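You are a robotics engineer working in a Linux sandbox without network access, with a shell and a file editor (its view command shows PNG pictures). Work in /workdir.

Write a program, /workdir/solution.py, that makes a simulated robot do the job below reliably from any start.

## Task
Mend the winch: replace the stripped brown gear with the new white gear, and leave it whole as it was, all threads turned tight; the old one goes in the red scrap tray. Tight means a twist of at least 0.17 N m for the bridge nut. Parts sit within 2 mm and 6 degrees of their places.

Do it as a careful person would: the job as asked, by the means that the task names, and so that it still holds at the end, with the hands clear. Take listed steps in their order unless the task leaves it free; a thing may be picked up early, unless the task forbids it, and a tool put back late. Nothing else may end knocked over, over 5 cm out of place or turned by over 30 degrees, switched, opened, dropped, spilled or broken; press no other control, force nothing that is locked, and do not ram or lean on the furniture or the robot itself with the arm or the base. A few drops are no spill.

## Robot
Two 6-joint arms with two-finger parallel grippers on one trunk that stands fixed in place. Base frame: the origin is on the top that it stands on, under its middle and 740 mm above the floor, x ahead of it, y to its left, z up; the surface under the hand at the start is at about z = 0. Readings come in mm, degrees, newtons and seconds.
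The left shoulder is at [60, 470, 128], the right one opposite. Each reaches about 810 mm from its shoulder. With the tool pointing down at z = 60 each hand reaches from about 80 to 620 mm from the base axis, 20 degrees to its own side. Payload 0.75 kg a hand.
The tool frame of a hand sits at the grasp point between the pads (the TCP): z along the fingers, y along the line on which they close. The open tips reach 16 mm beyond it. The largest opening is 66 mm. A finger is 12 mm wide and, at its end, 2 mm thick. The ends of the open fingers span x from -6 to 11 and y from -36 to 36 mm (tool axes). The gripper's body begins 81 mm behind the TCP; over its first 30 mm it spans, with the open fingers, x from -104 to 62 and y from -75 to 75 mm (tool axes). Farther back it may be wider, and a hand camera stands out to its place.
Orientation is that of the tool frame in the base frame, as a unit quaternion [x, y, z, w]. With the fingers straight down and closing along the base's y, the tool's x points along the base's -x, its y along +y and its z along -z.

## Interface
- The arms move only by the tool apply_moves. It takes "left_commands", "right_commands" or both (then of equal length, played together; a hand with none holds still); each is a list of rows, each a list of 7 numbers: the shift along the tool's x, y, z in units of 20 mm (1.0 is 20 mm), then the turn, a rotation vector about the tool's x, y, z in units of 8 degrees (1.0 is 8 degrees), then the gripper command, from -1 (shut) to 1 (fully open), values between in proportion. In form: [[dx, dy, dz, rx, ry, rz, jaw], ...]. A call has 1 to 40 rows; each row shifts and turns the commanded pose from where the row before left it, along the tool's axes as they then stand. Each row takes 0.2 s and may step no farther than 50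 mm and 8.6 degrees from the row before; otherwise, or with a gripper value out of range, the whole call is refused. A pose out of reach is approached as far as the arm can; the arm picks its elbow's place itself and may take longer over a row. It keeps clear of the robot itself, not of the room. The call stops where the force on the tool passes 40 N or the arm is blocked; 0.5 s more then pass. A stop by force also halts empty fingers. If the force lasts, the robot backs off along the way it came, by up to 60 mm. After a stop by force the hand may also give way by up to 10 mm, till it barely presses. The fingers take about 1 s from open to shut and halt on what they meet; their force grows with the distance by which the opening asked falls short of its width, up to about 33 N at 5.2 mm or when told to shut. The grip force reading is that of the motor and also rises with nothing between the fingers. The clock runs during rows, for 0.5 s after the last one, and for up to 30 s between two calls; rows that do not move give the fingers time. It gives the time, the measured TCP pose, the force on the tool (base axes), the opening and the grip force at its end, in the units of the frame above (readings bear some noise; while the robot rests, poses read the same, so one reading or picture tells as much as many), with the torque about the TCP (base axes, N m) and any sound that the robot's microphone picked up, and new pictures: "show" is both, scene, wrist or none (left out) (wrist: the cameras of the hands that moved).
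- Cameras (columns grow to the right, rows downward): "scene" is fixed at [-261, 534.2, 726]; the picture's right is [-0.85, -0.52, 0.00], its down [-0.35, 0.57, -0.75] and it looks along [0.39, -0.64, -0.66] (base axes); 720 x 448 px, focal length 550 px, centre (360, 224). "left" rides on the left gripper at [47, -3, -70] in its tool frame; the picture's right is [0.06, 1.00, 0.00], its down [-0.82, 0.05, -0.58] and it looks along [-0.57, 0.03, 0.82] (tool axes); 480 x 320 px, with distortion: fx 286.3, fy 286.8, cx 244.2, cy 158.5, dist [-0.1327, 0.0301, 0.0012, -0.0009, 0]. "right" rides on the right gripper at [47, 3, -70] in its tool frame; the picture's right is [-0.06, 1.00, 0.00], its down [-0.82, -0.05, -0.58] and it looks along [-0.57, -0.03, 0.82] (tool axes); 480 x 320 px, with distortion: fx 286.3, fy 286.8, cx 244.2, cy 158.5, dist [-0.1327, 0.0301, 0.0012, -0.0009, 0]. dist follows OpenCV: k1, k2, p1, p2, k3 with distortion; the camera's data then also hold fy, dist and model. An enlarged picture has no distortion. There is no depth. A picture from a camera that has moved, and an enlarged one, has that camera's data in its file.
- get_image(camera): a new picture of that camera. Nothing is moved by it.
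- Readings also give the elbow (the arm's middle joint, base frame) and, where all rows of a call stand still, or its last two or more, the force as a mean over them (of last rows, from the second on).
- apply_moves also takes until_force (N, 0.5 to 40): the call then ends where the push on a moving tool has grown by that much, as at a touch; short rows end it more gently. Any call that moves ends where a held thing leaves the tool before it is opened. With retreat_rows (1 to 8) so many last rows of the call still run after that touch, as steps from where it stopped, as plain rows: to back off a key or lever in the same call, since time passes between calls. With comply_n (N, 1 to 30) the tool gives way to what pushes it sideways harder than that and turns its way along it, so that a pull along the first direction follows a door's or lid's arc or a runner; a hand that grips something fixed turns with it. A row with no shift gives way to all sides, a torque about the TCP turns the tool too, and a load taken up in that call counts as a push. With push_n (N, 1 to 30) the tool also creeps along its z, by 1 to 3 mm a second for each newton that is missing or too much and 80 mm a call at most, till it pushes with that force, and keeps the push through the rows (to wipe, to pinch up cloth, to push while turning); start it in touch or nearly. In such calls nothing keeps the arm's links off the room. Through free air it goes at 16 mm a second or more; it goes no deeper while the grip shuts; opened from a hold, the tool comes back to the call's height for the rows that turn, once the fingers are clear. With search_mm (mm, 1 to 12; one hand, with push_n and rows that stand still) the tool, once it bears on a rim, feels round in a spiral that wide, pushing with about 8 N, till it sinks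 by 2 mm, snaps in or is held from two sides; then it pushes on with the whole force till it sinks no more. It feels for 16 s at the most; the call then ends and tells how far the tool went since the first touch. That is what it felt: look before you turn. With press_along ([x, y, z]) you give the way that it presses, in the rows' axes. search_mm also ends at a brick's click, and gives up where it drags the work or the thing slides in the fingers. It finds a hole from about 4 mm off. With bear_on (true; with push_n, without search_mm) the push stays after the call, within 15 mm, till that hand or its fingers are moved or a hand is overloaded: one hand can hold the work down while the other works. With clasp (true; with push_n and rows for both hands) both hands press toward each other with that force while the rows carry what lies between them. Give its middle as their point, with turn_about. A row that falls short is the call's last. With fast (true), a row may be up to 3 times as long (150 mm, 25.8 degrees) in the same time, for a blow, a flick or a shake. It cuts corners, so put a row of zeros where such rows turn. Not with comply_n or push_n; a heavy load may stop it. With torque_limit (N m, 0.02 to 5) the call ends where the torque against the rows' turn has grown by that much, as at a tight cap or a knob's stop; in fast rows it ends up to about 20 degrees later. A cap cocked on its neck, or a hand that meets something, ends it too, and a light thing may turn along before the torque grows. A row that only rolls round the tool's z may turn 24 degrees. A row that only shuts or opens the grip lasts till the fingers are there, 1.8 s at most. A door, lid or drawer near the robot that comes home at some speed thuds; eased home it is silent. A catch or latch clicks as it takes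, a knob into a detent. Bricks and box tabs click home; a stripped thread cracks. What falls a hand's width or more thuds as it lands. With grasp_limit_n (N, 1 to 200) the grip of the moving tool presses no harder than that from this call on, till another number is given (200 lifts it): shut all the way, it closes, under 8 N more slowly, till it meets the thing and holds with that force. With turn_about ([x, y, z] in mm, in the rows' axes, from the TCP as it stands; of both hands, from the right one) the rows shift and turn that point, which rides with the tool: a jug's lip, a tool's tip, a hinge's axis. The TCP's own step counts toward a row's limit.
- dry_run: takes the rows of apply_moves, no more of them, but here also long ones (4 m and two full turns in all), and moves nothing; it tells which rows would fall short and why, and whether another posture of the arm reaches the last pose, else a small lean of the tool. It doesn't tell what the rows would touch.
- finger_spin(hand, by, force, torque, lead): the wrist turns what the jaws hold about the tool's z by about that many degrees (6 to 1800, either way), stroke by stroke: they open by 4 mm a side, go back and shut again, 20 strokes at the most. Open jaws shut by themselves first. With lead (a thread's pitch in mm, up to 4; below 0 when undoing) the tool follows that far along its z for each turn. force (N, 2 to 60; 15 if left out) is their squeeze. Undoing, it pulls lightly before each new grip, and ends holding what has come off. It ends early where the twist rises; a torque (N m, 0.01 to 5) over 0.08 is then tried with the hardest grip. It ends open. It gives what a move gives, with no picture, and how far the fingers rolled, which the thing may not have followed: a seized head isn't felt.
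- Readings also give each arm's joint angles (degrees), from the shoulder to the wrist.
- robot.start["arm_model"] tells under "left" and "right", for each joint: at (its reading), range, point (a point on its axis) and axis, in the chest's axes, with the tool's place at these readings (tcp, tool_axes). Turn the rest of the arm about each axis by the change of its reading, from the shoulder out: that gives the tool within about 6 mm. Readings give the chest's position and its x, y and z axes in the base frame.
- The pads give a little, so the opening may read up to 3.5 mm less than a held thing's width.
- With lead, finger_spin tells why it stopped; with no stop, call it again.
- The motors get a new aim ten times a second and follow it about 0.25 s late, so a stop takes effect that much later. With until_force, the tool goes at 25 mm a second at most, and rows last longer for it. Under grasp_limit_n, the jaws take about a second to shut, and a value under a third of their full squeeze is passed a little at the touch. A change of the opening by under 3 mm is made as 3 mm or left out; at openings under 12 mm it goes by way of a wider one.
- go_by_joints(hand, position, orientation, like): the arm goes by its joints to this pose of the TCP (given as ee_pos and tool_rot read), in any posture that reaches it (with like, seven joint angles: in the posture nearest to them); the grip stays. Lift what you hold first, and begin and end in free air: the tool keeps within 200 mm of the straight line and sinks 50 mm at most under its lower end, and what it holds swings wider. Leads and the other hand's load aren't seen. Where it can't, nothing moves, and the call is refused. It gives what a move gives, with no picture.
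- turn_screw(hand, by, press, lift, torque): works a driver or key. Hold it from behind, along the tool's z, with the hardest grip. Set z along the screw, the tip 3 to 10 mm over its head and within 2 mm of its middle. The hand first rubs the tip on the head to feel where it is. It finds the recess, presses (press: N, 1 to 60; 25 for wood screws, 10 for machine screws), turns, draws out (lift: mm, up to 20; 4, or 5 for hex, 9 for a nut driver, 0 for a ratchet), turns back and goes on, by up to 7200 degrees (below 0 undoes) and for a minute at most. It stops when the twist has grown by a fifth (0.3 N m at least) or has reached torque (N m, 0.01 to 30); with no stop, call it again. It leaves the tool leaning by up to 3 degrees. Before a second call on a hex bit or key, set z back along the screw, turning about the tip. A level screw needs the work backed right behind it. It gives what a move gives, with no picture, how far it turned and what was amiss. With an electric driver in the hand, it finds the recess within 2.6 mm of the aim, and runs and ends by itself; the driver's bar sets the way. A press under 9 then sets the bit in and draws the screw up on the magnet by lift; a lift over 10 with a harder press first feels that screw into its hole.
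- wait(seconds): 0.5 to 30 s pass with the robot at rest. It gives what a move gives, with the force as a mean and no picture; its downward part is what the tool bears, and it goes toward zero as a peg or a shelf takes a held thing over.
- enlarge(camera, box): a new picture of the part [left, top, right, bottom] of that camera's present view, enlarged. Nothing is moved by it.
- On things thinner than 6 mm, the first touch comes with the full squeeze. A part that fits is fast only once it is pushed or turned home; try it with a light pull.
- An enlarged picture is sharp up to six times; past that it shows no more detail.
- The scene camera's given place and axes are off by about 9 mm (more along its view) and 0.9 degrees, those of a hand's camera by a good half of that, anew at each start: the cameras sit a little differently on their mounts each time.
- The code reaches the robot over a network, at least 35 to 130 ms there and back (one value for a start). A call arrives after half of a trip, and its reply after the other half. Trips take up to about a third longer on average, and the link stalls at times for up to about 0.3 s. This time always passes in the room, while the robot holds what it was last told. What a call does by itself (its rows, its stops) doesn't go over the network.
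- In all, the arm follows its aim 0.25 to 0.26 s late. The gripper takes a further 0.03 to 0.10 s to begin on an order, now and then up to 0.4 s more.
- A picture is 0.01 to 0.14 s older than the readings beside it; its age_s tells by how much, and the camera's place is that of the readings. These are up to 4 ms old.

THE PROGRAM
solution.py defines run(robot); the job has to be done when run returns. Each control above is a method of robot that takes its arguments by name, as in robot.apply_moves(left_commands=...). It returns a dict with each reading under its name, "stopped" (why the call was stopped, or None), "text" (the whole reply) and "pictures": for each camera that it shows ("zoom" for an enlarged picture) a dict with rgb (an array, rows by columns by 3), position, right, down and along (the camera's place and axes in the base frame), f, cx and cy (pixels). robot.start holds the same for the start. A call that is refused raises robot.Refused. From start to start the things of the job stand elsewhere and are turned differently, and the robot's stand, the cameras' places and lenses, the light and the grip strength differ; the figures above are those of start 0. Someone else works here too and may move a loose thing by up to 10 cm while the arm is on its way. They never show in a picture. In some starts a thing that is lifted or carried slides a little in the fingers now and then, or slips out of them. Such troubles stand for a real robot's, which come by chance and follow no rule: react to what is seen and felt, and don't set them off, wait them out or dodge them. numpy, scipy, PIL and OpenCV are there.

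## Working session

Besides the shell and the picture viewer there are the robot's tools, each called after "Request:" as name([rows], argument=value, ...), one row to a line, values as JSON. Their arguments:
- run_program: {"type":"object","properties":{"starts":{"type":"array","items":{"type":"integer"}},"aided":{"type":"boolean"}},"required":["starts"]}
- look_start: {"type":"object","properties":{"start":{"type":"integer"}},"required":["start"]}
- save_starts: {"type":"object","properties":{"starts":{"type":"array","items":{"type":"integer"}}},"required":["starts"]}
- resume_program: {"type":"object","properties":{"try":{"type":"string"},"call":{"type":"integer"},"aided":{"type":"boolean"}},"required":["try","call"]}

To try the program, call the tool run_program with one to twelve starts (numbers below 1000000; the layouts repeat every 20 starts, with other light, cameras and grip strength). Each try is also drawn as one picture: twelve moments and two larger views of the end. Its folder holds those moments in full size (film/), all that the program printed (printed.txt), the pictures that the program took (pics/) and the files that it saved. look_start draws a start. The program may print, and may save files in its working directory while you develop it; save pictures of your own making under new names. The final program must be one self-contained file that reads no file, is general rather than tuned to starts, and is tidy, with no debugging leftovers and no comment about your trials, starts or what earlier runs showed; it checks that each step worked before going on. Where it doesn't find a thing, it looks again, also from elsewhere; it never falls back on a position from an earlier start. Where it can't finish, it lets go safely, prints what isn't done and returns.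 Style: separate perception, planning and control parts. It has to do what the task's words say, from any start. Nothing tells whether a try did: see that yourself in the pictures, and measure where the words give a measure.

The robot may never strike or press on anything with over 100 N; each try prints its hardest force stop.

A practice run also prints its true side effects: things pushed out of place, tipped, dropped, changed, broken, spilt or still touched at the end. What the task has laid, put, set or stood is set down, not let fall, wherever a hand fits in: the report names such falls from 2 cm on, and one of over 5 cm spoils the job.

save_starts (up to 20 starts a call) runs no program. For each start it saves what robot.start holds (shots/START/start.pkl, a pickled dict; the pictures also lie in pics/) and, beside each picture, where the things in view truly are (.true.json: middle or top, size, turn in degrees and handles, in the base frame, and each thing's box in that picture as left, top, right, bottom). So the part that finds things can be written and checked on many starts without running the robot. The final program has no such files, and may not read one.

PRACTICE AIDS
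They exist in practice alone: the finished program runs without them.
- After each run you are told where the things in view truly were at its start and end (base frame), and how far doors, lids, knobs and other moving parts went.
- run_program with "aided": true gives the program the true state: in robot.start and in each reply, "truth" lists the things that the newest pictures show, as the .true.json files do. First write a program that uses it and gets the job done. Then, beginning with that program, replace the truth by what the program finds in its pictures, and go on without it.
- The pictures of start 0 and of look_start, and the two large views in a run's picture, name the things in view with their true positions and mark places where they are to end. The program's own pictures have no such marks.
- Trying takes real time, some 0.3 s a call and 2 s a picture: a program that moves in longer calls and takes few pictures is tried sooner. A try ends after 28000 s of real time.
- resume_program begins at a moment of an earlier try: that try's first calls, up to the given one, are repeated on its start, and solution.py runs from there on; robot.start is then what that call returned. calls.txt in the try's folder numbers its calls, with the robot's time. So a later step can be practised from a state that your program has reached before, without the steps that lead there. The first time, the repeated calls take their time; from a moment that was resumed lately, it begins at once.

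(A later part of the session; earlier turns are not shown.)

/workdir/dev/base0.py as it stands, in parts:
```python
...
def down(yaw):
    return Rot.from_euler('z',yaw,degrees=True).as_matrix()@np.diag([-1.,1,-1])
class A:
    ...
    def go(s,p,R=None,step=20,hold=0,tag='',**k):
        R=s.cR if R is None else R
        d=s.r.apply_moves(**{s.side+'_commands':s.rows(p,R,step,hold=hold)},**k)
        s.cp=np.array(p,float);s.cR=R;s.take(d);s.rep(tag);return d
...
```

```bash
cd /workdir; cut -c1-190 runs/005_start11/printed.txt | head -115; ls runs/005_start11/pics/*.png;  python3 -c "
import cv2,glob,numpy as np
f=sorted(glob.glob('runs/005_start11/pics/*.png'))
I=[cv2.imread(x) for x in f[3:]]
I=[i for i in I if i.shape[0]==320]
while len(I)%3: I.append(I[0]*0)
cv2.imwrite('pics/a.png',np.vstack([np.hstack(I[k:k+3]) for k in range(0,len(I),3)]))
"
```

```text
zero t 0.8 cmd [ 350.8 -367.5  252.1] p [ 350.9 -367.7  252.1] err [ 0.1 -0.2  0. ] rerr [-0.11 -0.    0.  ] F [-0.8, -0.6, 0.5] M [0.07, 0.09, 0.01] w 66.0 0.0 
zero t 1.6 cmd [ 350.8 -367.5  252.1] p [ 350.9 -367.7  252.1] err [ 0.1 -0.2  0. ] rerr [-0.11 -0.    0.  ] F [0.2, -0.8, 0.3] M [0.05, 0.07, 0.05] w 66.0 0.1 
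zero t 2.4 cmd [ 350.8 -367.5  252.1] p [ 350.9 -367.7  252.1] err [ 0.1 -0.2  0. ] rerr [-0.11 -0.    0.  ] F [-1.0, -0.6, -0.5] M [0.07, 0.07, 0.0] w 66.0 0.0 
time_s: 2.4
left_ee_pos: [395.3, 472.0, 245.1]
left_tool_rot: [0.001, 1.0, 0.001, -0.011]
left_force: [-2.8, 0.7, -1.1]
left_mean force: [-2.75, 0.16, -1.76]
left_moment: [-0.07, -0.11, -0.02]
left_gripper_width: 66.0
left_grip_force: 0.1
left_joint angles: [-0.3, -3.7, 0.0, 91.2, -0.1, 93.9, -0.4]
left_elbow: [100.1, 470.0, 431.0]
right_ee_pos: [350.9, -367.7, 252.1]
right_tool_rot: [-0.001, 1.0, -0.005, -0.009]
right_force: [-1.0, -0.6, -0.5]
right_mean force: [-0.08, -0.38, -0.09]
right_moment: [0.07, 0.07, 0.0]
right_gripper_width: 66.0
right_grip_force: 0.0
right_joint angles: [19.5, -8.8, 0.0, 95.3, -0.2, 94.7, 19.3]
right_elbow: [72.2, -466.2, 433.9]
right joints allow a turn about the tool's z of: [150.0, -190.0]
chest position: [0.1, -0.1, 128.0]
chest axes: [[1.0, 0.0, 0.0], [0.0, 1.0, 0.0], [0.0, 0.0, 1.0]]
dict_keys(['stopped', 'text', 'time_s', 'left_ee_pos', 'left_tool_rot', 'left_force', 'left_mean force', 'left_moment', 'left_gripper_width', 'left_grip_force', 'left_joint angles', 'left_el
above t 5.6 cmd [ 235. -140.  220.] p [ 235.2 -143.6  216.9] err [ 0.2 -3.6 -3.1] rerr [-0.69 -0.23  0.34] F [-3.2, -8.9, -4.7] M [-0.04, 0.15, 0.11] w 66.0 0.0 
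time_s: 5.6
left_ee_pos: [395.3, 471.9, 245.1]
left_tool_rot: [0.001, 1.0, 0.001, -0.011]
left_force: [-3.1, -0.4, -1.6]
left_moment: [-0.08, -0.12, -0.06]
left_gripper_width: 66.0
left_grip_force: 0.1
left_joint angles: [-0.2, -3.7, 0.0, 91.1, -0.1, 93.9, -0.4]
left_elbow: [100.1, 470.0, 431.0]
right_ee_pos: [235.2, -143.6, 216.9]
right_tool_rot: [-0.003, 1.0, -0.006, 0.002]
right_force: [-3.2, -8.9, -4.7]
right_moment: [-0.04, 0.15, 0.11]
right_gripper_width: 66.0
right_grip_force: 0.0
right_joint angles: [62.1, 2.5, 0.0, 89.2, -0.5, 89.0, 61.7]
right_elbow: [93.9, -406.2, 425.1]
right joints allow a turn about the tool's z of: [110.0, -230.0]
chest position: [0.1, -0.1, 128.0]
chest axes: [[1.0, 0.0, 0.0], [0.0, 1.0, 0.0], [0.0, 0.0, 1.0]]
zero t 6.4 cmd [ 235. -140.  220.] p [ 235.4 -143.4  217. ] err [ 0.4 -3.4 -3. ] rerr [-0.69 -0.23  0.23] F [-3.0, -9.0, -3.6] M [-0.07, 0.13, 0.08] w 66.0 0.0 
zero t 7.2 cmd [ 235. -140.  220.] p [ 235.5 -143.2  217.1] err [ 0.5 -3.2 -2.9] rerr [-0.69 -0.23  0.23] F [-3.6, -8.8, -4.5] M [-0.05, 0.09, 0.1] w 66.0 0.1 
zero t 8.0 cmd [ 235. -140.  220.] p [ 235.5 -143.1  217.2] err [ 0.5 -3.1 -2.8] rerr [-0.69 -0.23  0.23] F [-3.0, -8.5, -2.9] M [-0.07, 0.1, 0.07] w 66.0 0.1 
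wait t 10.6 cmd [ 235. -140.  220.] p [ 235.4 -142.8  217.6] err [ 0.4 -2.8 -2.4] rerr [-0.57 -0.34  0.23] F [-3.1, -5.6, -3.3] M [-0.05, 0.13, 0.11] w 66.0 0.0 
+0 t 11.4 cmd [ 236. -140.  220.] p [ 235.5 -142.6  217.5] err [-0.5 -2.6 -2.5] rerr [-0.57 -0.34  0.23] F [-3.8, -8.7, -4.7] M [0.01, 0.07, 0.05] w 66.0 0.1 
+0 t 12.2 cmd [ 237. -140.  220.] p [ 235.7 -142.1  216.9] err [-1.3 -2.1 -3.1] rerr [-0.69 -0.34  0.23] F [-4.9, -8.4, -4.0] M [0.03, 0.04, 0.02] w 66.0 0.1 
+0 t 12.9 cmd [ 238. -140.  220.] p [ 236.1 -141.5  217.3] err [-1.9 -1.5 -2.7] rerr [-0.57 -0.34  0.23] F [-5.4, -8.8, -6.1] M [0.09, 0.0, -0.06] w 66.0 0.0 
+0 t 13.7 cmd [ 239. -140.  220.] p [ 236.2 -141.4  217.5] err [-2.8 -1.4 -2.5] rerr [-0.57 -0.34  0.23] F [-5.7, -8.2, -5.1] M [0.15, 0.02, -0.07] w 66.0 0.1 
+0 t 14.5 cmd [ 240. -140.  220.] p [ 237.4 -141.4  217. ] err [-2.6 -1.4 -3. ] rerr [-0.57 -0.34  0.34] F [-6.1, -8.0, -5.6] M [0.06, 0.0, -0.12] w 66.0 0.1 
+0 t 15.3 cmd [ 241. -140.  220.] p [ 238.5 -141.2  217.7] err [-2.5 -1.2 -2.3] rerr [-0.57 -0.34  0.34] F [-6.1, -8.5, -5.4] M [0.11, 0.01, -0.12] w 66.0 0.1 
+0 t 16.1 cmd [ 242. -140.  220.] p [ 239.6 -141.3  217.5] err [-2.4 -1.3 -2.5] rerr [-0.57 -0.34  0.34] F [-6.4, -8.2, -5.1] M [0.07, 0.0, -0.1] w 66.0 0.0 
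+0 t 16.9 cmd [ 243. -140.  220.] p [ 239.7 -141.2  217.5] err [-3.3 -1.2 -2.5] rerr [-0.57 -0.34  0.34] F [-4.9, -8.0, -5.3] M [0.09, -0.01, -0.11] w 66.0 0.1 
-0 t 17.7 cmd [ 242. -140.  220.] p [ 239.8 -141.1  217.7] err [-2.2 -1.1 -2.3] rerr [-0.57 -0.34  0.34] F [-5.8, -6.8, -4.6] M [0.05, 0.02, -0.1] w 66.0 0.1 
-0 t 18.5 cmd [ 241. -140.  220.] p [ 239.9 -141.   217.7] err [-1.1 -1.  -2.3] rerr [-0.57 -0.34  0.34] F [-3.3, -3.9, -1.7] M [-0.06, 0.04, -0.06] w 66.0 0.1 
-0 t 19.3 cmd [ 240. -140.  220.] p [ 239.9 -141.   217.8] err [-0.1 -1.  -2.2] rerr [-0.57 -0.34  0.34] F [-1.6, -2.3, -1.6] M [-0.04, 0.03, 0.01] w 66.0 0.1 
-0 t 20.1 cmd [ 239. -140.  220.] p [ 240.  -140.9  217.8] err [ 1.  -0.9 -2.2] rerr [-0.57 -0.34  0.34] F [-1.7, -3.8, -2.1] M [0.01, 0.07, 0.06] w 66.0 0.0 
-0 t 20.9 cmd [ 238. -140.  220.] p [ 240.  -140.9  217.9] err [ 2.  -0.9 -2.1] rerr [-0.46 -0.34  0.23] F [1.4, 0.4, 0.8] M [-0.06, 0.09, 0.11] w 66.0 0.1 
-0 t 21.6 cmd [ 237. -140.  220.] p [ 239.3 -140.7  217.8] err [ 2.3 -0.7 -2.2] rerr [-0.46 -0.34  0.23] F [2.6, 2.7, 2.2] M [-0.1, 0.12, 0.1] w 66.0 0.0 
-0 t 22.4 cmd [ 236. -140.  220.] p [ 239.2 -140.7  217.7] err [ 3.2 -0.7 -2.3] rerr [-0.57 -0.34  0.23] F [2.6, 2.3, 1.0] M [-0.07, 0.05, 0.12] w 66.0 0.1 
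-0 t 23.2 cmd [ 235. -140.  220.] p [ 238.1 -139.8  217.6] err [ 3.1  0.2 -2.4] rerr [-0.46 -0.34  0.11] F [3.7, 4.4, 3.6] M [-0.09, 0.12, 0.14] w 66.0 0.0 
-0 t 24.0 cmd [ 234. -140.  220.] p [ 237.7 -139.7  217.4] err [ 3.7  0.3 -2.6] rerr [-0.46 -0.34  0.11] F [4.5, 6.2, 3.7] M [-0.05, 0.14, 0.12] w 66.0 0.1 
-0 t 24.8 cmd [ 233. -140.  220.] p [ 236.7 -140.1  215.6] err [ 3.7 -0.1 -4.4] rerr [-0.69 -0.34  0.11] F [5.4, 8.9, 3.2] M [-0.06, 0.1, 0.09] w 66.0 0.0 
-0 t 25.6 cmd [ 232. -140.  220.] p [ 235.8 -139.9  215.5] err [ 3.8  0.1 -4.5] rerr [-0.69 -0.34  0.11] F [5.3, 7.0, 3.4] M [0.0, 0.06, 0.14] w 66.0 0.0 
-0 t 26.4 cmd [ 231. -140.  220.] p [ 234.6 -139.2  215.3] err [ 3.6  0.8 -4.7] rerr [-0.8  -0.23  0.11] F [5.5, 9.5, 3.3] M [-0.02, 0.08, 0.08] w 66.0 0.2 
+0 t 27.1 cmd [ 232. -140.  220.] p [ 234.5 -139.3  215.3] err [ 2.5  0.7 -4.7] rerr [-0.8  -0.23  0.11] F [4.6, 7.0, 2.6] M [-0.03, 0.08, 0.01] w 66.0 0.2 
+0 t 27.9 cmd [ 233. -140.  220.] p [ 234.4 -139.3  215.3] err [ 1.4  0.7 -4.7] rerr [-0.8  -0.23  0.11] F [2.3, 5.2, 1.0] M [-0.03, 0.06, -0.06] w 66.0 0.0 
+0 t 28.7 cmd [ 234. -140.  220.] p [ 234.4 -139.4  215.3] err [ 0.4  0.6 -4.7] rerr [-0.8  -0.23  0.11] F [1.0, 2.4, -0.7] M [0.03, 0.02, -0.04] w 66.0 0.0 
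+0 t 29.5 cmd [ 235. -140.  220.] p [ 234.4 -139.4  215.3] err [-0.6  0.6 -4.7] rerr [-0.8  -0.23  0.11] F [-1.0, 0.2, -0.6] M [0.06, 0.02, -0.07] w 66.0 0.0 
+1 t 30.3 cmd [ 235. -139.  220.] p [ 234.5 -139.4  215.4] err [-0.5 -0.4 -4.6] rerr [-0.8  -0.23  0.11] F [-2.4, -2.4, -2.7] M [0.08, -0.03, -0.07] w 66.0 0.0 
+1 t 31.1 cmd [ 235. -138.  220.] p [ 234.5 -139.4  215.5] err [-0.5 -1.4 -4.5] rerr [-0.8  -0.23  0.11] F [-2.8, -5.3, -4.6] M [0.12, 0.0, -0.05] w 66.0 0.1 
+1 t 31.9 cmd [ 235. -137.  220.] p [ 234.5 -139.2  216.3] err [-0.5 -2.2 -3.7] rerr [-0.69 -0.34  0.11] F [-4.5, -7.1, -4.4] M [0.14, -0.03, -0.04] w 66.0 0.1 
+1 t 32.6 cmd [ 235. -136.  220.] p [ 235.  -138.3  216.9] err [ 0.  -2.3 -3.1] rerr [-0.57 -0.34  0.11] F [-3.4, -8.9, -5.5] M [0.13, 0.02, 0.05] w 66.0 0.0 
+1 t 33.4 cmd [ 235. -135.  220.] p [ 235.8 -137.   217.5] err [ 0.8 -2.  -2.5] rerr [-0.57 -0.34  0.11] F [-4.6, -8.9, -5.5] M [0.1, -0.02, 0.02] w 66.0 0.1 
+1 t 34.2 cmd [ 235. -134.  220.] p [ 235.6 -136.9  217. ] err [ 0.6 -2.9 -3. ] rerr [-0.69 -0.34  0.11] F [-3.8, -9.4, -4.3] M [0.02, 0.04, 0.07] w 66.0 0.0 
+1 t 35.0 cmd [ 235. -133.  220.] p [ 235.8 -136.4  217.4] err [ 0.8 -3.4 -2.6] rerr [-0.57 -0.34  0.11] F [-3.6, -9.3, -4.2] M [0.14, 0.01, 0.08] w 66.0 0.0 
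+1 t 35.8 cmd [ 235. -132.  220.] p [ 236.3 -135.6  216.4] err [ 1.3 -3.6 -3.6] rerr [-0.69 -0.34  0.11] F [-2.9, -9.3, -4.2] M [0.06, 0.03, 0.11] w 66.0 0.0 
-1 t 36.6 cmd [ 235. -133.  220.] p [ 236.4 -135.3  216.7] err [ 1.4 -2.3 -3.3] rerr [-0.69 -0.34  0.11] F [-2.5, -5.2, -3.3] M [0.11, 0.0, 0.1] w 66.0 0.0 
-1 t 37.4 cmd [ 235. -134.  220.] p [ 236.4 -135.3  216.8] err [ 1.4 -1.3 -3.2] rerr [-0.57 -0.34  0.11] F [-0.1, -2.6, -2.2] M [0.06, 0.01, 0.07] w 66.0 0.2 
-1 t 38.2 cmd [ 235. -135.  220.] p [ 236.4 -135.3  216.8] err [ 1.4 -0.3 -3.2] rerr [-0.57 -0.34  0.11] F [0.4, 1.2, 0.7] M [0.05, 0.03, 0.03] w 66.0 0.0 
-1 t 39.0 cmd [ 235. -136.  220.] p [ 236.4 -135.3  216.8] err [ 1.4  0.7 -3.2] rerr [-0.57 -0.34  0.11] F [2.4, 4.5, 1.5] M [-0.02, 0.05, -0.04] w 66.0 0.1 
-1 t 39.8 cmd [ 235. -137.  220.] p [ 236.3 -135.3  216.7] err [ 1.3  1.7 -3.3] rerr [-0.69 -0.34  0.11] F [3.0, 7.1, 2.6] M [-0.06, 0.08, -0.03] w 66.0 0.0 
-1 t 40.6 cmd [ 235. -138.  220.] p [ 236.3 -135.8  215.8] err [ 1.3  2.2 -4.2] rerr [-0.8  -0.34  0.11] F [3.5, 9.9, 4.2] M [-0.09, 0.11, -0.12] w 66.0 0.0 
-1 t 41.4 cmd [ 235. -139.  220.] p [ 235.3 -137.   215.3] err [ 0.3  2.  -4.7] rerr [-0.8  -0.23  0.11] F [5.2, 10.4, 4.9] M [-0.08, 0.05, -0.09] w 66.0 0.2 
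-1 t 42.1 cmd [ 235. -140.  220.] p [ 235.2 -137.2  215.3] err [ 0.2  2.8 -4.7] rerr [-0.8  -0.23  0.11] F [4.6, 11.2, 3.6] M [-0.1, 0.07, -0.11] w 66.0 0.2 
-1 t 42.9 cmd [ 235. -141.  220.] p [ 235.  -138.   215.9] err [ 0.   3.  -4.1] rerr [-0.8  -0.34  0.23] F [4.1, 9.9, 3.3] M [0.01, 0.07, -0.13] w 66.0 0.1 
-1 t 43.7 cmd [ 235. -142.  220.] p [ 234.5 -139.5  215.3] err [-0.5  2.5 -4.7] rerr [-0.8  -0.23  0.23] F [4.4, 10.7, 3.5] M [-0.09, 0.05, -0.1] w 66.0 0.0 
-1 t 44.5 cmd [ 235. -143.  220.] p [ 234.5 -140.5  215.1] err [-0.5  2.5 -4.9] rerr [-0.8  -0.23  0.23] F [4.5, 10.7, 3.7] M [-0.04, 0.09, -0.16] w 66.0 0.0 
-1 t 45.3 cmd [ 235. -144.  220.] p [ 234.3 -141.1  216.2] err [-0.7  2.9 -3.8] rerr [-0.69 -0.34  0.23] F [3.5, 10.0, 2.4] M [0.05, -0.01, -0.15] w 66.0 0.1 
+1 t 46.1 cmd [ 235. -143.  220.] p [ 234.8 -141.6  216. ] err [-0.2  1.4 -4. ] rerr [-0.69 -0.34  0.23] F [1.5, 5.8, 0.1] M [0.07, 0.01, -0.06] w 66.0 0.1 
+1 t 46.9 cmd [ 235. -142.  220.] p [ 234.8 -141.6  216. ] err [-0.2  0.4 -4. ] rerr [-0.69 -0.34  0.23] F [1.4, 5.0, 0.4] M [0.02, -0.03, -0.1] w 66.0 0.0 
+1 t 47.7 cmd [ 235. -141.  220.] p [ 234.6 -141.8  216. ] err [-0.4 -0.8 -4. ] rerr [-0.69 -0.34  0.23] F [0.4, 2.0, -0.7] M [0.12, -0.03, -0.02] w 66.0 0.0 
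+1 t 48.5 cmd [ 235. -140.  220.] p [ 234.6 -141.9  216.1] err [-0.4 -1.9 -3.9] rerr [-0.8  -0.34  0.23] F [-1.0, -2.2, -1.9] M [0.12, -0.01, 0.03] w 66.0 0.1 
+2 t 49.3 cmd [ 235. -140.  221.] p [ 234.5 -142.1  216.3] err [-0.5 -2.1 -4.7] rerr [-0.8  -0.23  0.23] F [-4.4, -6.5, -5.8] M [0.12, 0.0, -0.03] w 66.0 0.0 
+2 t 50.1 cmd [ 235. -140.  222.] p [ 234.5 -142.3  217.4] err [-0.5 -2.3 -4.6] rerr [-0.92 -0.23  0.23] F [-2.8, -6.8, -3.8] M [0.13, -0.04, -0.01] w 66.0 0.0 
+2 t 50.9 cmd [ 235. -140.  223.] p [ 234.5 -142.4  217.8] err [-0.5 -2.4 -5.2] rerr [-0.92 -0.23  0.23] F [-4.2, -5.1, -5.4] M [0.1, -0.03, -0.05] w 66.0 0.1 
+2 t 51.6 cmd [ 235. -140.  224.] p [ 234.7 -142.6  219.3] err [-0.3 -2.6 -4.7] rerr [-1.03 -0.23  0.23] F [-3.7, -6.6, -6.0] M [0.11, -0.02, 0.0] w 66.0 0.0 
+2 t 52.4 cmd [ 235. -140.  225.] p [ 234.9 -141.9  220.6] err [-0.1 -1.9 -4.4] rerr [-0.92 -0.23  0.23] F [-3.9, -7.0, -4.3] M [0.1, -0.01, 0.0] w 66.0 0.1 
+2 t 53.2 cmd [ 235. -140.  226.] p [ 234.9 -142.   221.6] err [-0.1 -2.  -4.4] rerr [-0.92 -0.23  0.23] F [-2.3, -6.2, -4.4] M [0.06, 0.0, -0.03] w 66.0 0.0 
+2 t 54.0 cmd [ 235. -140.  227.] p [ 234.9 -142.2  222.4] err [-0.1 -2.2 -4.6] rerr [-0.92 -0.23  0.23] F [-3.9, -5.6, -5.7] M [0.1, -0.01, 0.0] w 66.0 0.0 
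+2 t 54.8 cmd [ 235. -140.  228.] p [ 235.  -142.1  223.4] err [ 0.  -2.1 -4.6] rerr [-0.92 -0.23  0.23] F [-4.1, -7.1, -5.0] M [0.08, -0.02, -0.01] w 66.0 0.0 
-2 t 55.6 cmd [ 235. -140.  227.] p [ 235.1 -141.9  223.5] err [ 0.1 -1.9 -3.5] rerr [-0.8  -0.34  0.23] F [-2.3, -4.2, -1.7] M [-0.06, 0.1, -0.03] w 66.0 0.1 
-2 t 56.4 cmd [ 235. -140.  226.] p [ 235.2 -141.1  223.2] err [ 0.2 -1.1 -2.8] rerr [-0.57 -0.34  0.23] F [-1.2, -1.7, 0.0] M [-0.07, 0.05, 0.04] w 66.0 0.0 
-2 t 57.1 cmd [ 235. -140.  225.] p [ 235.4 -140.7  223.2] err [ 0.4 -0.7 -1.8] rerr [-0.46 -0.46  0.23] F [-0.9, -2.8, -0.2] M [-0.11, 0.08, 0.03] w 66.0 0.1 
-2 t 57.9 cmd [ 235. -140.  224.] p [ 235.7 -140.1  223.5] err [ 0.7 -0.1 -0.5] rerr [-0.34 -0.46  0.23] F [0.5, 1.9, 2.5] M [-0.08, 0.01, -0.01] w 66.0 0.1 
-2 t 58.7 cmd [ 235. -140.  223.] p [ 236.1 -139.6  223.3] err [1.1 0.4 0.3] rerr [-0.23 -0.57  0.23] F [1.8, 3.0, 3.8] M [-0.12, 0.04, 0.04] w 66.0 0.0 
-2 t 59.5 cmd [ 235. -140.  222.] p [ 236.2 -139.4  222.4] err [1.2 0.6 0.4] rerr [-0.11 -0.57  0.23] F [0.9, 4.4, 4.2] M [-0.09, 0.04, 0.0] w 66.0 0.1 
-2 t 60.3 cmd [ 235. -140.  221.] p [ 236.1 -139.4  221.6] err [1.1 0.6 0.6] rerr [-0.11 -0.57  0.23] F [1.4, 3.7, 4.1] M [-0.11, 0.06, 0.01] w 66.0 0.1 
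-2 t 61.1 cmd [ 235. -140.  220.] p [ 236.2 -139.2  221.1] err [1.2 0.8 1.1] rerr [-0.11 -0.69  0.23] F [0.5, 3.0, 3.4] M [-0.04, 0.06, -0.01] w 66.0 0.2 
runs/005_start11/pics/000_left.png
runs/005_start11/pics/000_right.png
runs/005_start11/pics/000_scene.png
runs/005_start11/pics/004_right.png
runs/005_start11/pics/004_scene.png
runs/005_start11/pics/092_right.png
runs/005_start11/pics/093_zoom.png
runs/005_start11/pics/094_zoom.png
runs/005_start11/pics/095_right.png
runs/005_start11/pics/095_scene.png
runs/005_start11/pics/096_right.png
runs/005_start11/pics/096_scene.png
runs/005_start11/pics/097_right.png
runs/005_start11/pics/098_right.png
```

View /workdir/pics/a.png

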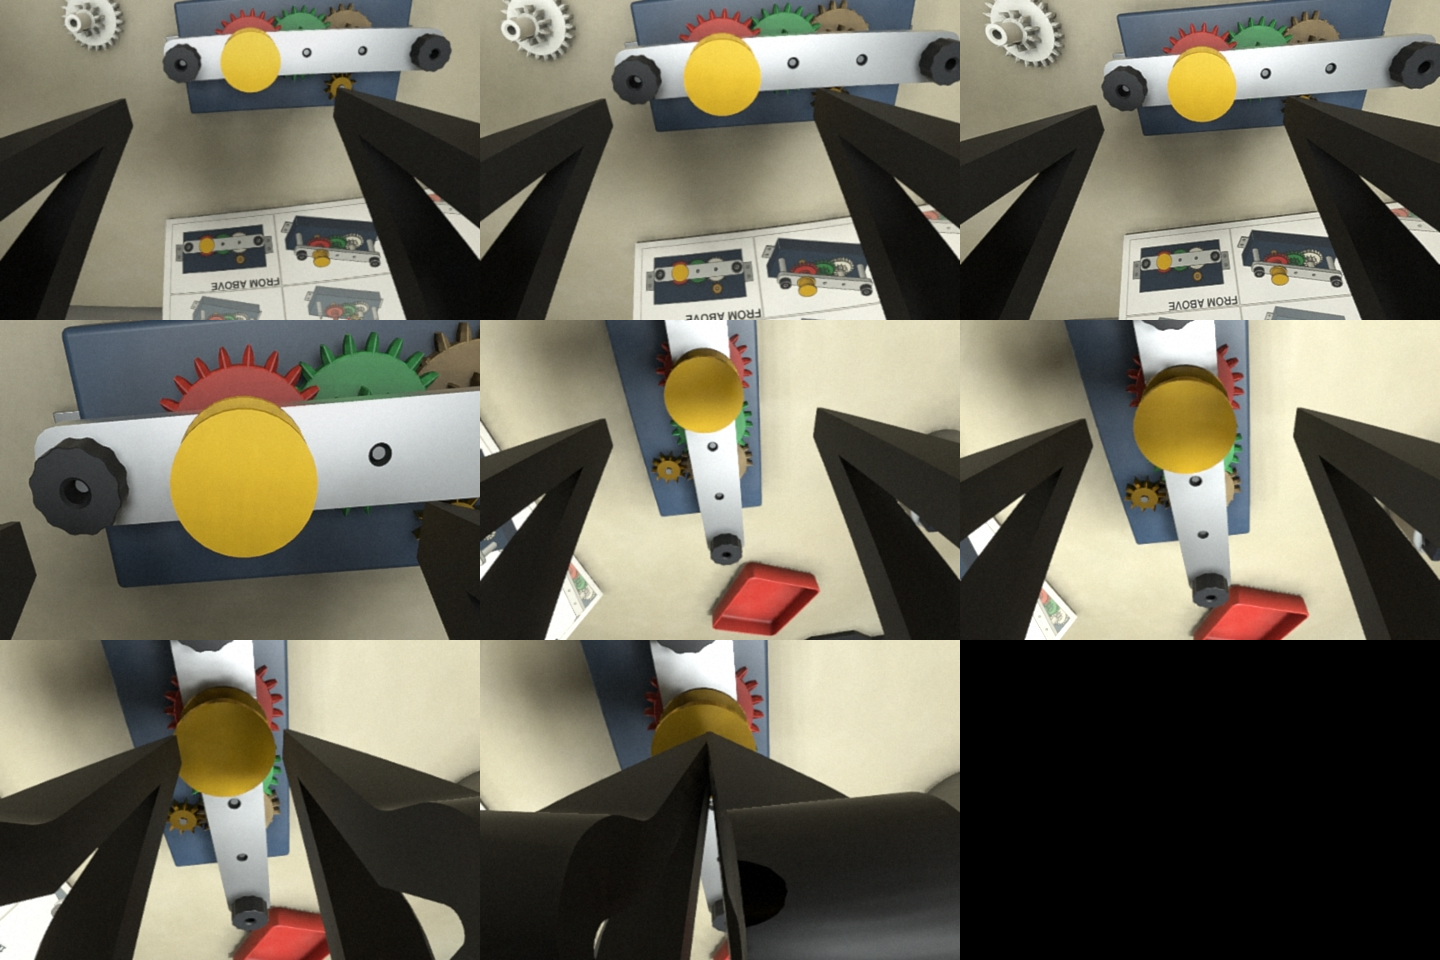

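```bash
cd /workdir; cat dev/base0.py > solution.py; cat >> solution.py <<'EOF'
def proj(c,p):
    d=np.array(p)-c['position']
    z=d@c['along']
    return np.array([c['cx']+c['f']*(d@c['right'])/z,c['cy']+c['f']*(d@c['down'])/z]),z
def run(robot):
    T={x['name']:x for x in robot.start['truth']}
    c=np.array(T['bearing bridge']['centre'])
    out=[]
    def snap(cam,box,tag,a=None):
        z=robot.enlarge(camera=cam,box=[int(x) for x in box])['pictures']['zoom']
        z=dict(z,cam=cam,tag=tag,truth=T)
        if a: z.update(p=a.p,R=a.R,w=a.d[a.side+'_gripper_width'],q=a.d[a.side+'_joint angles'])
        out.append(z)
    sc=robot.start['pictures']['scene']
    for nm,p,s in(('winch',c-[0,0,25],135),('white',T['white gear']['centre'],60)):
        u,z=proj(sc,p);s=max(60,sc['f']/z*s)
        snap('scene',[u[0]-s,u[1]-s*.62,u[0]+s,u[1]+s*.62],nm)
    if robot.start['left_ee_pos'][1]>400:
        a=A(robot,'right')
        for dx,dy,z,yaw,tilt in((20,0,240,0,0),(-40,0,150,0,0),(0,0,240,90,0),(0,-80,150,90,0),(-70,0,110,0,25),(0,-40,200,45,0),(0,-40,200,-30,0)):
            a.go([a.cp[0],a.cp[1],max(a.cp[2],170)])
            a.go([c[0]+dx,c[1]+dy,max(z,170)],down(yaw)@Rot.from_euler('y',-tilt,degrees=True).as_matrix())
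            a.go([c[0]+dx,c[1]+dy,z],hold=3,show='wrist')
            snap('right',[0,0,480,320],'full',a)
            snap('right',[90,0,390,200],'mid',a)
        w=np.array(T['white gear']['centre'])
        a.go([a.cp[0],a.cp[1],200])
        a.go([w[0],w[1],200],down(60))
        for d,z in((0,100),(40,70)):
            a.go([w[0]-d*.5,w[1]-d*.87,z],hold=3)
            snap('right',[0,0,480,320],'wfull',a)
            snap('right',[140,0,340,133] if d==0 else [140,70,340,203],'wmid',a)
    pickle.dump(out,open('snaps.pkl','wb'))
EOF
```

```text
(no output)
```

Request:
run_program(starts=[11,7,19,16,4], aided=true)

```text
start 11: the program ran to its end; ended at 46 s after 45 calls; force stops 0; side effects: none; picture: runs/006_start11/film.png
truly, at the start (base frame, mm): white gear middle [203.0, -284.0, 20.0], turned -102.0 degrees; green gear middle [235.0, -100.0, 56.0], turned -90.0 degrees; red gear middle [235.0, -140.0, 72.0], turned -90.0 degrees; bearing bridge middle [235.0, -100.0, 76.0], turned -90.0 degrees; winch drum middle [235.0, -140.0, 92.0], turned -90.0 degrees; bridge nut middle [235.0, -14.0, 87.0], turned -90.0 degrees; bridge nut middle [235.0, -186.0, 87.0], turned -90.0 degrees; stripped brown gear middle [235.0, -60.0, 51.0], turned -90.0 degrees; scrap tray top [196.0, 200.0, 4.0], turned -117.0 degrees; leaflet middle [533.0, -46.0, 133.0], turned -85.0 degrees; red scrap tray middle [196.0, 200.0, 14.0], turned -117.0 degrees
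truly, at the end (base frame, mm): white gear middle [203.0, -284.0, 20.0], turned -102.0 degrees; green gear middle [235.0, -100.0, 56.0], turned -90.0 degrees; red gear middle [235.0, -140.0, 72.0], turned -90.0 degrees; bearing bridge middle [235.0, -100.0, 76.0], turned -90.0 degrees; winch drum middle [235.0, -140.0, 92.0], turned -90.0 degrees; bridge nut middle [235.0, -14.0, 87.0], turned -90.0 degrees; bridge nut middle [235.0, -186.0, 87.0], turned -90.0 degrees; stripped brown gear middle [235.0, -60.0, 51.0], turned -90.0 degrees; scrap tray top [196.0, 200.0, 4.0], turned -117.0 degrees; red scrap tray middle [196.0, 200.0, 14.0], turned -117.0 degrees; leaflet middle [533.0, -46.0, 133.0], turned -85.0 degrees
6.9 cmd [ 235. -100.  240.] p [ 233.1 -101.1  237.9] err [-1.9 -1.1 -2.1] rerr [-0.89 -0.57  0.  ] F [-4.9, -8.1, -5.1] M [0.03, -0.13, -0.09] w 66.0 0.0 
 t 18.6 cmd [ 235. -180.  170.] p [ 235.8 -177.6  167.1] err [ 0.8  2.4 -2.9] rerr [-0.97 -0.32  0.  ] F [3.8, 8.5, 1.5] M [-0.1, -0.05, -0.14] w 66.0 0.0 
 t 20.0 cmd [ 235. -180.  150.] p [ 235.6 -178.9  151.4] err [0.6 1.1 1.4] rerr [-0.32 -0.65  0.  ] F [0.9, 3.3, 3.3] M [-0.15, -0.01, -0.1] w 66.0 0.0 
 t 21.0 cmd [ 235. -180.  170.] p [ 234.4 -182.2  161.7] err [-0.6 -2.2 -8.3] rerr [-1.62  0.16  0.  ] F [-0.9, 0.1, -4.5] M [0.02, -0.1, -0.08] w 66.0 0.1 
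 t 24.8 cmd [ 165. -100.  170.] p [ 167.3 -104.4  166.5] err [ 2.3 -4.4 -3.5] rerr [-0.94 -0.65  0.03] F [0.1, -9.8, -2.0] M [0.06, 0.12, 0.08] w 66.0 0.1 
 t 26.6 cmd [ 165. -100.  110.] p [ 167.  -100.   111.8] err [2.  0.  1.8] rerr [-0.14 -0.65  0.09] F [0.1, 1.8, 4.5] M [-0.14, 0.08, 0.05] w 66.0 0.0 
 t 27.9 cmd [ 165. -100.  170.] p [ 168.  -103.4  159.6] err [  3.   -3.4 -10.4] rerr [-1.65 -0.9  -0.48] F [0.9, -1.3, -5.3] M [0.1, -0.08, -0.02] w 66.0 0.1 
 t 30.3 cmd [ 235. -140.  200.] p [ 233.8 -142.4  197.9] err [-1.2 -2.4 -2.1] rerr [-0.87 -0.61 -0.08] F [-4.8, -8.1, -4.3] M [0.04, -0.11, -0.09] w 66.0 0.1 
 t 31.7 cmd [ 235. -140.  200.] p [ 233.8 -142.   198. ] err [-1.2 -2.  -2. ] rerr [-0.91 -0.5   0.03] F [-5.5, -7.2, -4.1] M [0.03, -0.12, -0.09] w 66.0 0.2 
 t 32.7 cmd [ 235. -140.  200.] p [ 233.9 -141.9  198.1] err [-1.1 -1.9 -1.9] rerr [-0.91 -0.5   0.03] F [-4.6, -7.7, -3.8] M [0.02, -0.11, -0.08] w 66.0 0.0 
 t 35.9 cmd [ 235. -140.  200.] p [ 234.3 -141.6  198.2] err [-0.7 -1.6 -1.8] rerr [-0.87 -0.6   0.34] F [-2.9, -6.0, -1.7] M [-0.05, 0.16, 0.12] w 66.0 0.1 
 t 37.3 cmd [ 235. -140.  200.] p [ 234.4 -141.5  198.3] err [-0.6 -1.5 -1.7] rerr [-0.87 -0.6   0.34] F [-2.3, -5.8, -3.2] M [-0.07, 0.07, 0.14] w 66.0 0.1 
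 t 38.2 cmd [ 235. -140.  200.] p [ 234.5 -141.4  198.4] err [-0.5 -1.4 -1.6] rerr [-0.87 -0.6   0.34] F [-2.6, -5.4, -1.8] M [-0.06, 0.1, 0.09] w 66.0 0.0 
 t 41.8 cmd [ 203. -284.  200.] p [ 203.8 -281.9  200.6] err [0.8 2.1 0.6] rerr [-0.37 -0.74 -0.16] F [2.6, 6.3, 2.1] M [0.05, -0.05, -0.06] w 66.0 0.0 
 t 44.0 cmd [ 203. -284.  100.] p [ 204.6 -283.2  103. ] err [1.6 0.8 3. ] rerr [-0.05 -0.82  0.  ] F [0.4, 2.8, 4.7] M [-0.05, 0.1, -0.07] w 66.0 0.0 
 t 46.0 cmd [ 183.  -318.8   70. ] p [ 185.1 -317.9   71.6] err [2.1 0.9 1.6] rerr [-0.23 -0.53 -0.1 ] F [1.9, 7.2, 1.2] M [-0.06, 0.13, -0.14] w 66.0 0.1

start 7: the program ran to its end; ended at 0 s after 2 calls; force stops 0; side effects: none; picture: runs/006_start7/film.png
truly, at the start (base frame, mm): white gear middle [395.0, -193.0, 20.0], turned -81.0 degrees; green gear middle [285.0, -50.0, 56.0], turned -90.0 degrees; red gear middle [285.0, -90.0, 72.0], turned -90.0 degrees; bearing bridge middle [285.0, -50.0, 76.0], turned -90.0 degrees; winch drum middle [285.0, -90.0, 92.0], turned -90.0 degrees; bridge nut middle [285.0, 36.0, 87.0], turned -90.0 degrees; bridge nut middle [285.0, -136.0, 87.0], turned -90.0 degrees; stripped brown gear middle [285.0, -10.0, 51.0], turned -90.0 degrees; scrap tray top [365.0, 261.0, 4.0], turned -90.0 degrees; leaflet middle [579.0, 38.0, 133.0], turned -95.0 degrees; red scrap tray middle [365.0, 261.0, 14.0], turned -90.0 degrees
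truly, at the end (base frame, mm): white gear middle [395.0, -193.0, 20.0], turned -81.0 degrees; green gear middle [285.0, -50.0, 56.0], turned -90.0 degrees; red gear middle [285.0, -90.0, 72.0], turned -90.0 degrees; bearing bridge middle [285.0, -50.0, 76.0], turned -90.0 degrees; winch drum middle [285.0, -90.0, 92.0], turned -90.0 degrees; bridge nut middle [285.0, 36.0, 87.0], turned -90.0 degrees; bridge nut middle [285.0, -136.0, 87.0], turned -90.0 degrees; stripped brown gear middle [285.0, -10.0, 51.0], turned -90.0 degrees; scrap tray top [365.0, 261.0, 4.0], turned -90.0 degrees; leaflet middle [579.0, 38.0, 133.0], turned -95.0 degrees; red scrap tray middle [365.0, 261.0, 14.0], turned -90.0 degrees

start 19: the program ran to its end; ended at 0 s after 2 calls; force stops 0; side effects: none; picture: runs/006_start19/film.png
truly, at the start (base frame, mm): white gear middle [371.0, -199.0, 20.0], turned 101.0 degrees; green gear middle [235.0, 0.0, 56.0], turned -90.0 degrees; red gear middle [235.0, -40.0, 72.0], turned -90.0 degrees; bearing bridge middle [235.0, 0.0, 76.0], turned -90.0 degrees; winch drum middle [235.0, -40.0, 92.0], turned -90.0 degrees; bridge nut middle [235.0, 86.0, 87.0], turned -90.0 degrees; bridge nut middle [235.0, -86.0, 87.0], turned -90.0 degrees; stripped brown gear middle [235.0, 40.0, 51.0], turned -90.0 degrees; leaflet middle [554.0, 16.0, 133.0], turned -89.0 degrees; red scrap tray middle [227.0, 298.0, 14.0], turned -99.0 degrees
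truly, at the end (base frame, mm): white gear middle [371.0, -199.0, 20.0], turned 101.0 degrees; green gear middle [235.0, 0.0, 56.0], turned -90.0 degrees; red gear middle [235.0, -40.0, 72.0], turned -90.0 degrees; bearing bridge middle [235.0, 0.0, 76.0], turned -90.0 degrees; winch drum middle [235.0, -40.0, 92.0], turned -90.0 degrees; bridge nut middle [235.0, 86.0, 87.0], turned -90.0 degrees; bridge nut middle [235.0, -86.0, 87.0], turned -90.0 degrees; stripped brown gear middle [235.0, 40.0, 51.0], turned -90.0 degrees; leaflet middle [554.0, 16.0, 133.0], turned -89.0 degrees; red scrap tray middle [227.0, 298.0, 14.0], turned -99.0 degrees

start 16: the program ran to its end; ended at 0 s after 2 calls; force stops 0; side effects: none; picture: runs/006_start16/film.png
truly, at the start (base frame, mm): white gear middle [110.0, -223.0, 20.0], turned 72.0 degrees; green gear middle [135.0, -50.0, 56.0], turned -90.0 degrees; red gear middle [135.0, -90.0, 72.0], turned -90.0 degrees; bearing bridge middle [135.0, -50.0, 76.0], turned -90.0 degrees; winch drum middle [135.0, -90.0, 92.0], turned -90.0 degrees; bridge nut middle [135.0, 36.0, 87.0], turned -90.0 degrees; bridge nut middle [135.0, -136.0, 87.0], turned -90.0 degrees; stripped brown gear middle [135.0, -10.0, 51.0], turned -90.0 degrees; scrap tray top [169.0, 261.0, 4.0], turned -92.0 degrees; leaflet middle [436.0, -109.0, 133.0], turned -94.0 degrees; red scrap tray middle [169.0, 261.0, 14.0], turned -92.0 degrees
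truly, at the end (base frame, mm): white gear middle [110.0, -223.0, 20.0], turned 72.0 degrees; green gear middle [135.0, -50.0, 56.0], turned -90.0 degrees; red gear middle [135.0, -90.0, 72.0], turned -90.0 degrees; bearing bridge middle [135.0, -50.0, 76.0], turned -90.0 degrees; winch drum middle [135.0, -90.0, 92.0], turned -90.0 degrees; bridge nut middle [135.0, 36.0, 87.0], turned -90.0 degrees; bridge nut middle [135.0, -136.0, 87.0], turned -90.0 degrees; stripped brown gear middle [135.0, -10.0, 51.0], turned -90.0 degrees; scrap tray top [169.0, 261.0, 4.0], turned -92.0 degrees; leaflet middle [436.0, -109.0, 133.0], turned -94.0 degrees; red scrap tray middle [169.0, 261.0, 14.0], turned -92.0 degrees

start 4: the program ran to its end; ended at 44 s after 45 calls; force stops 0; side effects: none; picture: runs/006_start4/film.png
truly, at the start (base frame, mm): white gear middle [348.0, -349.0, 20.0], turned 82.0 degrees; green gear middle [285.0, -100.0, 56.0], turned -90.0 degrees; red gear middle [285.0, -140.0, 72.0], turned -90.0 degrees; bearing bridge middle [285.0, -100.0, 76.0], turned -90.0 degrees; winch drum middle [285.0, -140.0, 92.0], turned -90.0 degrees; bridge nut middle [285.0, -14.0, 87.0], turned -90.0 degrees; bridge nut middle [285.0, -186.0, 87.0], turned -90.0 degrees; stripped brown gear middle [285.0, -60.0, 51.0], turned -90.0 degrees; scrap tray top [299.0, 144.0, 4.0], turned -87.0 degrees; leaflet middle [584.0, -159.0, 133.0], turned -83.0 degrees; red scrap tray middle [299.0, 144.0, 14.0], turned -87.0 degrees
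truly, at the end (base frame, mm): white gear middle [348.0, -349.0, 20.0], turned 82.0 degrees; green gear middle [285.0, -100.0, 56.0], turned -90.0 degrees; red gear middle [285.0, -140.0, 72.0], turned -90.0 degrees; bearing bridge middle [285.0, -100.0, 76.0], turned -90.0 degrees; winch drum middle [285.0, -140.0, 92.0], turned -90.0 degrees; bridge nut middle [285.0, -14.0, 87.0], turned -90.0 degrees; bridge nut middle [285.0, -186.0, 87.0], turned -90.0 degrees; stripped brown gear middle [285.0, -60.0, 51.0], turned -90.0 degrees; scrap tray top [299.0, 144.0, 4.0], turned -87.0 degrees; leaflet middle [584.0, -159.0, 133.0], turned -83.0 degrees; red scrap tray middle [299.0, 144.0, 14.0], turned -87.0 degrees
6 cmd [ 285. -100.  240.] p [ 283.4 -100.9  238.2] err [-1.6 -0.9 -1.8] rerr [-0.57 -0.24 -0.16] F [-6.6, -9.6, -5.9] M [0.05, -0.15, -0.13] w 66.0 0.1 
 t 17.3 cmd [ 285. -180.  170.] p [ 286.6 -178.2  168.1] err [ 1.6  1.8 -1.9] rerr [-0.65 -0.16 -0.16] F [6.1, 8.6, 2.1] M [-0.13, -0.02, -0.08] w 66.0 0.1 
 t 18.7 cmd [ 285. -180.  150.] p [ 286.1 -178.8  152.7] err [1.1 1.2 2.7] rerr [ 0.08 -0.57 -0.16] F [1.4, 4.3, 5.4] M [-0.13, 0.0, -0.06] w 66.0 0.1 
 t 19.5 cmd [ 285. -180.  170.] p [ 284.  -181.7  161.3] err [-1.  -1.7 -8.7] rerr [-1.22  0.41 -0.16] F [-0.8, -0.5, -6.4] M [-0.01, -0.12, -0.02] w 66.0 0.1 
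 t 23.3 cmd [ 215. -100.  170.] p [ 216.6 -104.6  167. ] err [ 1.6 -4.6 -3. ] rerr [-0.72 -0.41  0.07] F [-1.0, -9.9, -4.7] M [0.04, 0.13, 0.12] w 66.0 0.1 
 t 25.1 cmd [ 215. -100.  110.] p [ 217.3 -100.   112.6] err [2.3 0.  2.6] rerr [ 0.14 -0.65 -0.09] F [0.4, 2.4, 4.1] M [-0.16, 0.06, 0.0] w 66.0 0.1 
 t 26.3 cmd [ 215. -100.  170.] p [ 217.5 -103.7  159.3] err [  2.5  -3.7 -10.7] rerr [-1.54 -0.54 -0.46] F [0.6, -1.1, -5.7] M [0.09, -0.09, -0.03] w 66.0 0.1 
 t 28.7 cmd [ 285. -140.  200.] p [ 283.8 -142.   198.5] err [-1.2 -2.  -1.5] rerr [-0.8  -0.46 -0.33] F [-6.6, -8.4, -5.4] M [0.03, -0.14, -0.14] w 66.0 0.0 
 t 30.0 cmd [ 285. -140.  200.] p [ 283.6 -141.6  198.7] err [-1.4 -1.6 -1.3] rerr [-0.74 -0.31 -0.23] F [-6.5, -8.0, -4.3] M [0.05, -0.13, -0.1] w 66.0 0.1 
 t 30.9 cmd [ 285. -140.  200.] p [ 283.7 -141.5  198.8] err [-1.3 -1.5 -1.2] rerr [-0.74 -0.31 -0.23] F [-5.3, -6.0, -2.4] M [0.01, -0.1, -0.07] w 66.0 0.1 
 t 34.0 cmd [ 285. -140.  200.] p [ 284.5 -141.3  199.2] err [-0.5 -1.3 -0.8] rerr [-0.7  -0.41  0.45] F [-3.2, -4.3, -1.4] M [-0.02, 0.14, 0.1] w 66.0 0.0 
 t 35.4 cmd [ 285. -140.  200.] p [ 284.6 -141.2  199.3] err [-0.4 -1.2 -0.7] rerr [-0.7  -0.41  0.34] F [-2.7, -4.3, -1.6] M [-0.06, 0.13, 0.13] w 66.0 0.1 
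 t 36.2 cmd [ 285. -140.  200.] p [ 284.7 -141.1  199.3] err [-0.3 -1.1 -0.7] rerr [-0.7  -0.41  0.34] F [-3.2, -4.7, -1.1] M [-0.04, 0.12, 0.09] w 66.0 0.0 
 t 39.8 cmd [ 348. -349.  200.] p [ 349.5 -347.5  200.8] err [1.5 1.5 0.8] rerr [-0.04 -0.16 -0.41] F [8.4, 4.4, 4.1] M [-0.04, 0.11, -0.1] w 66.0 0.0 
 t 42.0 cmd [ 348. -349.  100.] p [ 350.4 -347.6  105.4] err [2.4 1.4 5.4] rerr [ 0.26 -0.91 -0.16] F [0.7, 1.5, 4.1] M [-0.03, 0.14, -0.08] w 66.0 0.1 
 t 43.8 cmd [ 328.  -383.8   70. ] p [ 330.7 -382.4   71. ] err [2.7 1.4 1. ] rerr [-0.04 -0.16 -0.25] F [8.3, 3.7, 0.0] M [-0.12, 0.09, -0.04] w 66.0 0.1
```

```bash
cd /workdir; cat > dev/mont.py <<'EOF'
import cv2,numpy as np
def mont(I,path,cols=3,w=None,rgb=True):
    H=max(i.shape[0] for i in I);W=max(i.shape[1] for i in I)
    J=[]
    for i in I:
        k=np.zeros((H,W,3),np.uint8);k[:i.shape[0],:i.shape[1]]=i;J.append(k)
    while len(J)%cols:J.append(J[0]*0)
    m=np.vstack([np.hstack(J[k:k+cols]) for k in range(0,len(J),cols)])
    if w and m.shape[1]!=w: m=cv2.resize(m,None,fx=w/m.shape[1],fy=w/m.shape[1],interpolation=cv2.INTER_AREA)
    cv2.imwrite(path,m[:,:,::-1] if rgb else m)
EOF
python3 -c "
import pickle,sys;sys.path.insert(0,'dev')
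from mont import *
S=pickle.load(open('runs/006_start4/snaps.pkl','rb'))
mont([s['rgb'] for s in S if s['cam']=='right' and s['tag'] in('mid','wmid')],'pics/a.png',3)
T=[pickle.load(open(f'runs/006_start{k}/snaps.pkl','rb')) for k in (7,19,16)]
mont([T[0][0]['rgb'],T[1][0]['rgb'],T[2][0]['rgb'],T[0][1]['rgb']],'pics/b.png',2)
"
```

```text
(no output)
```

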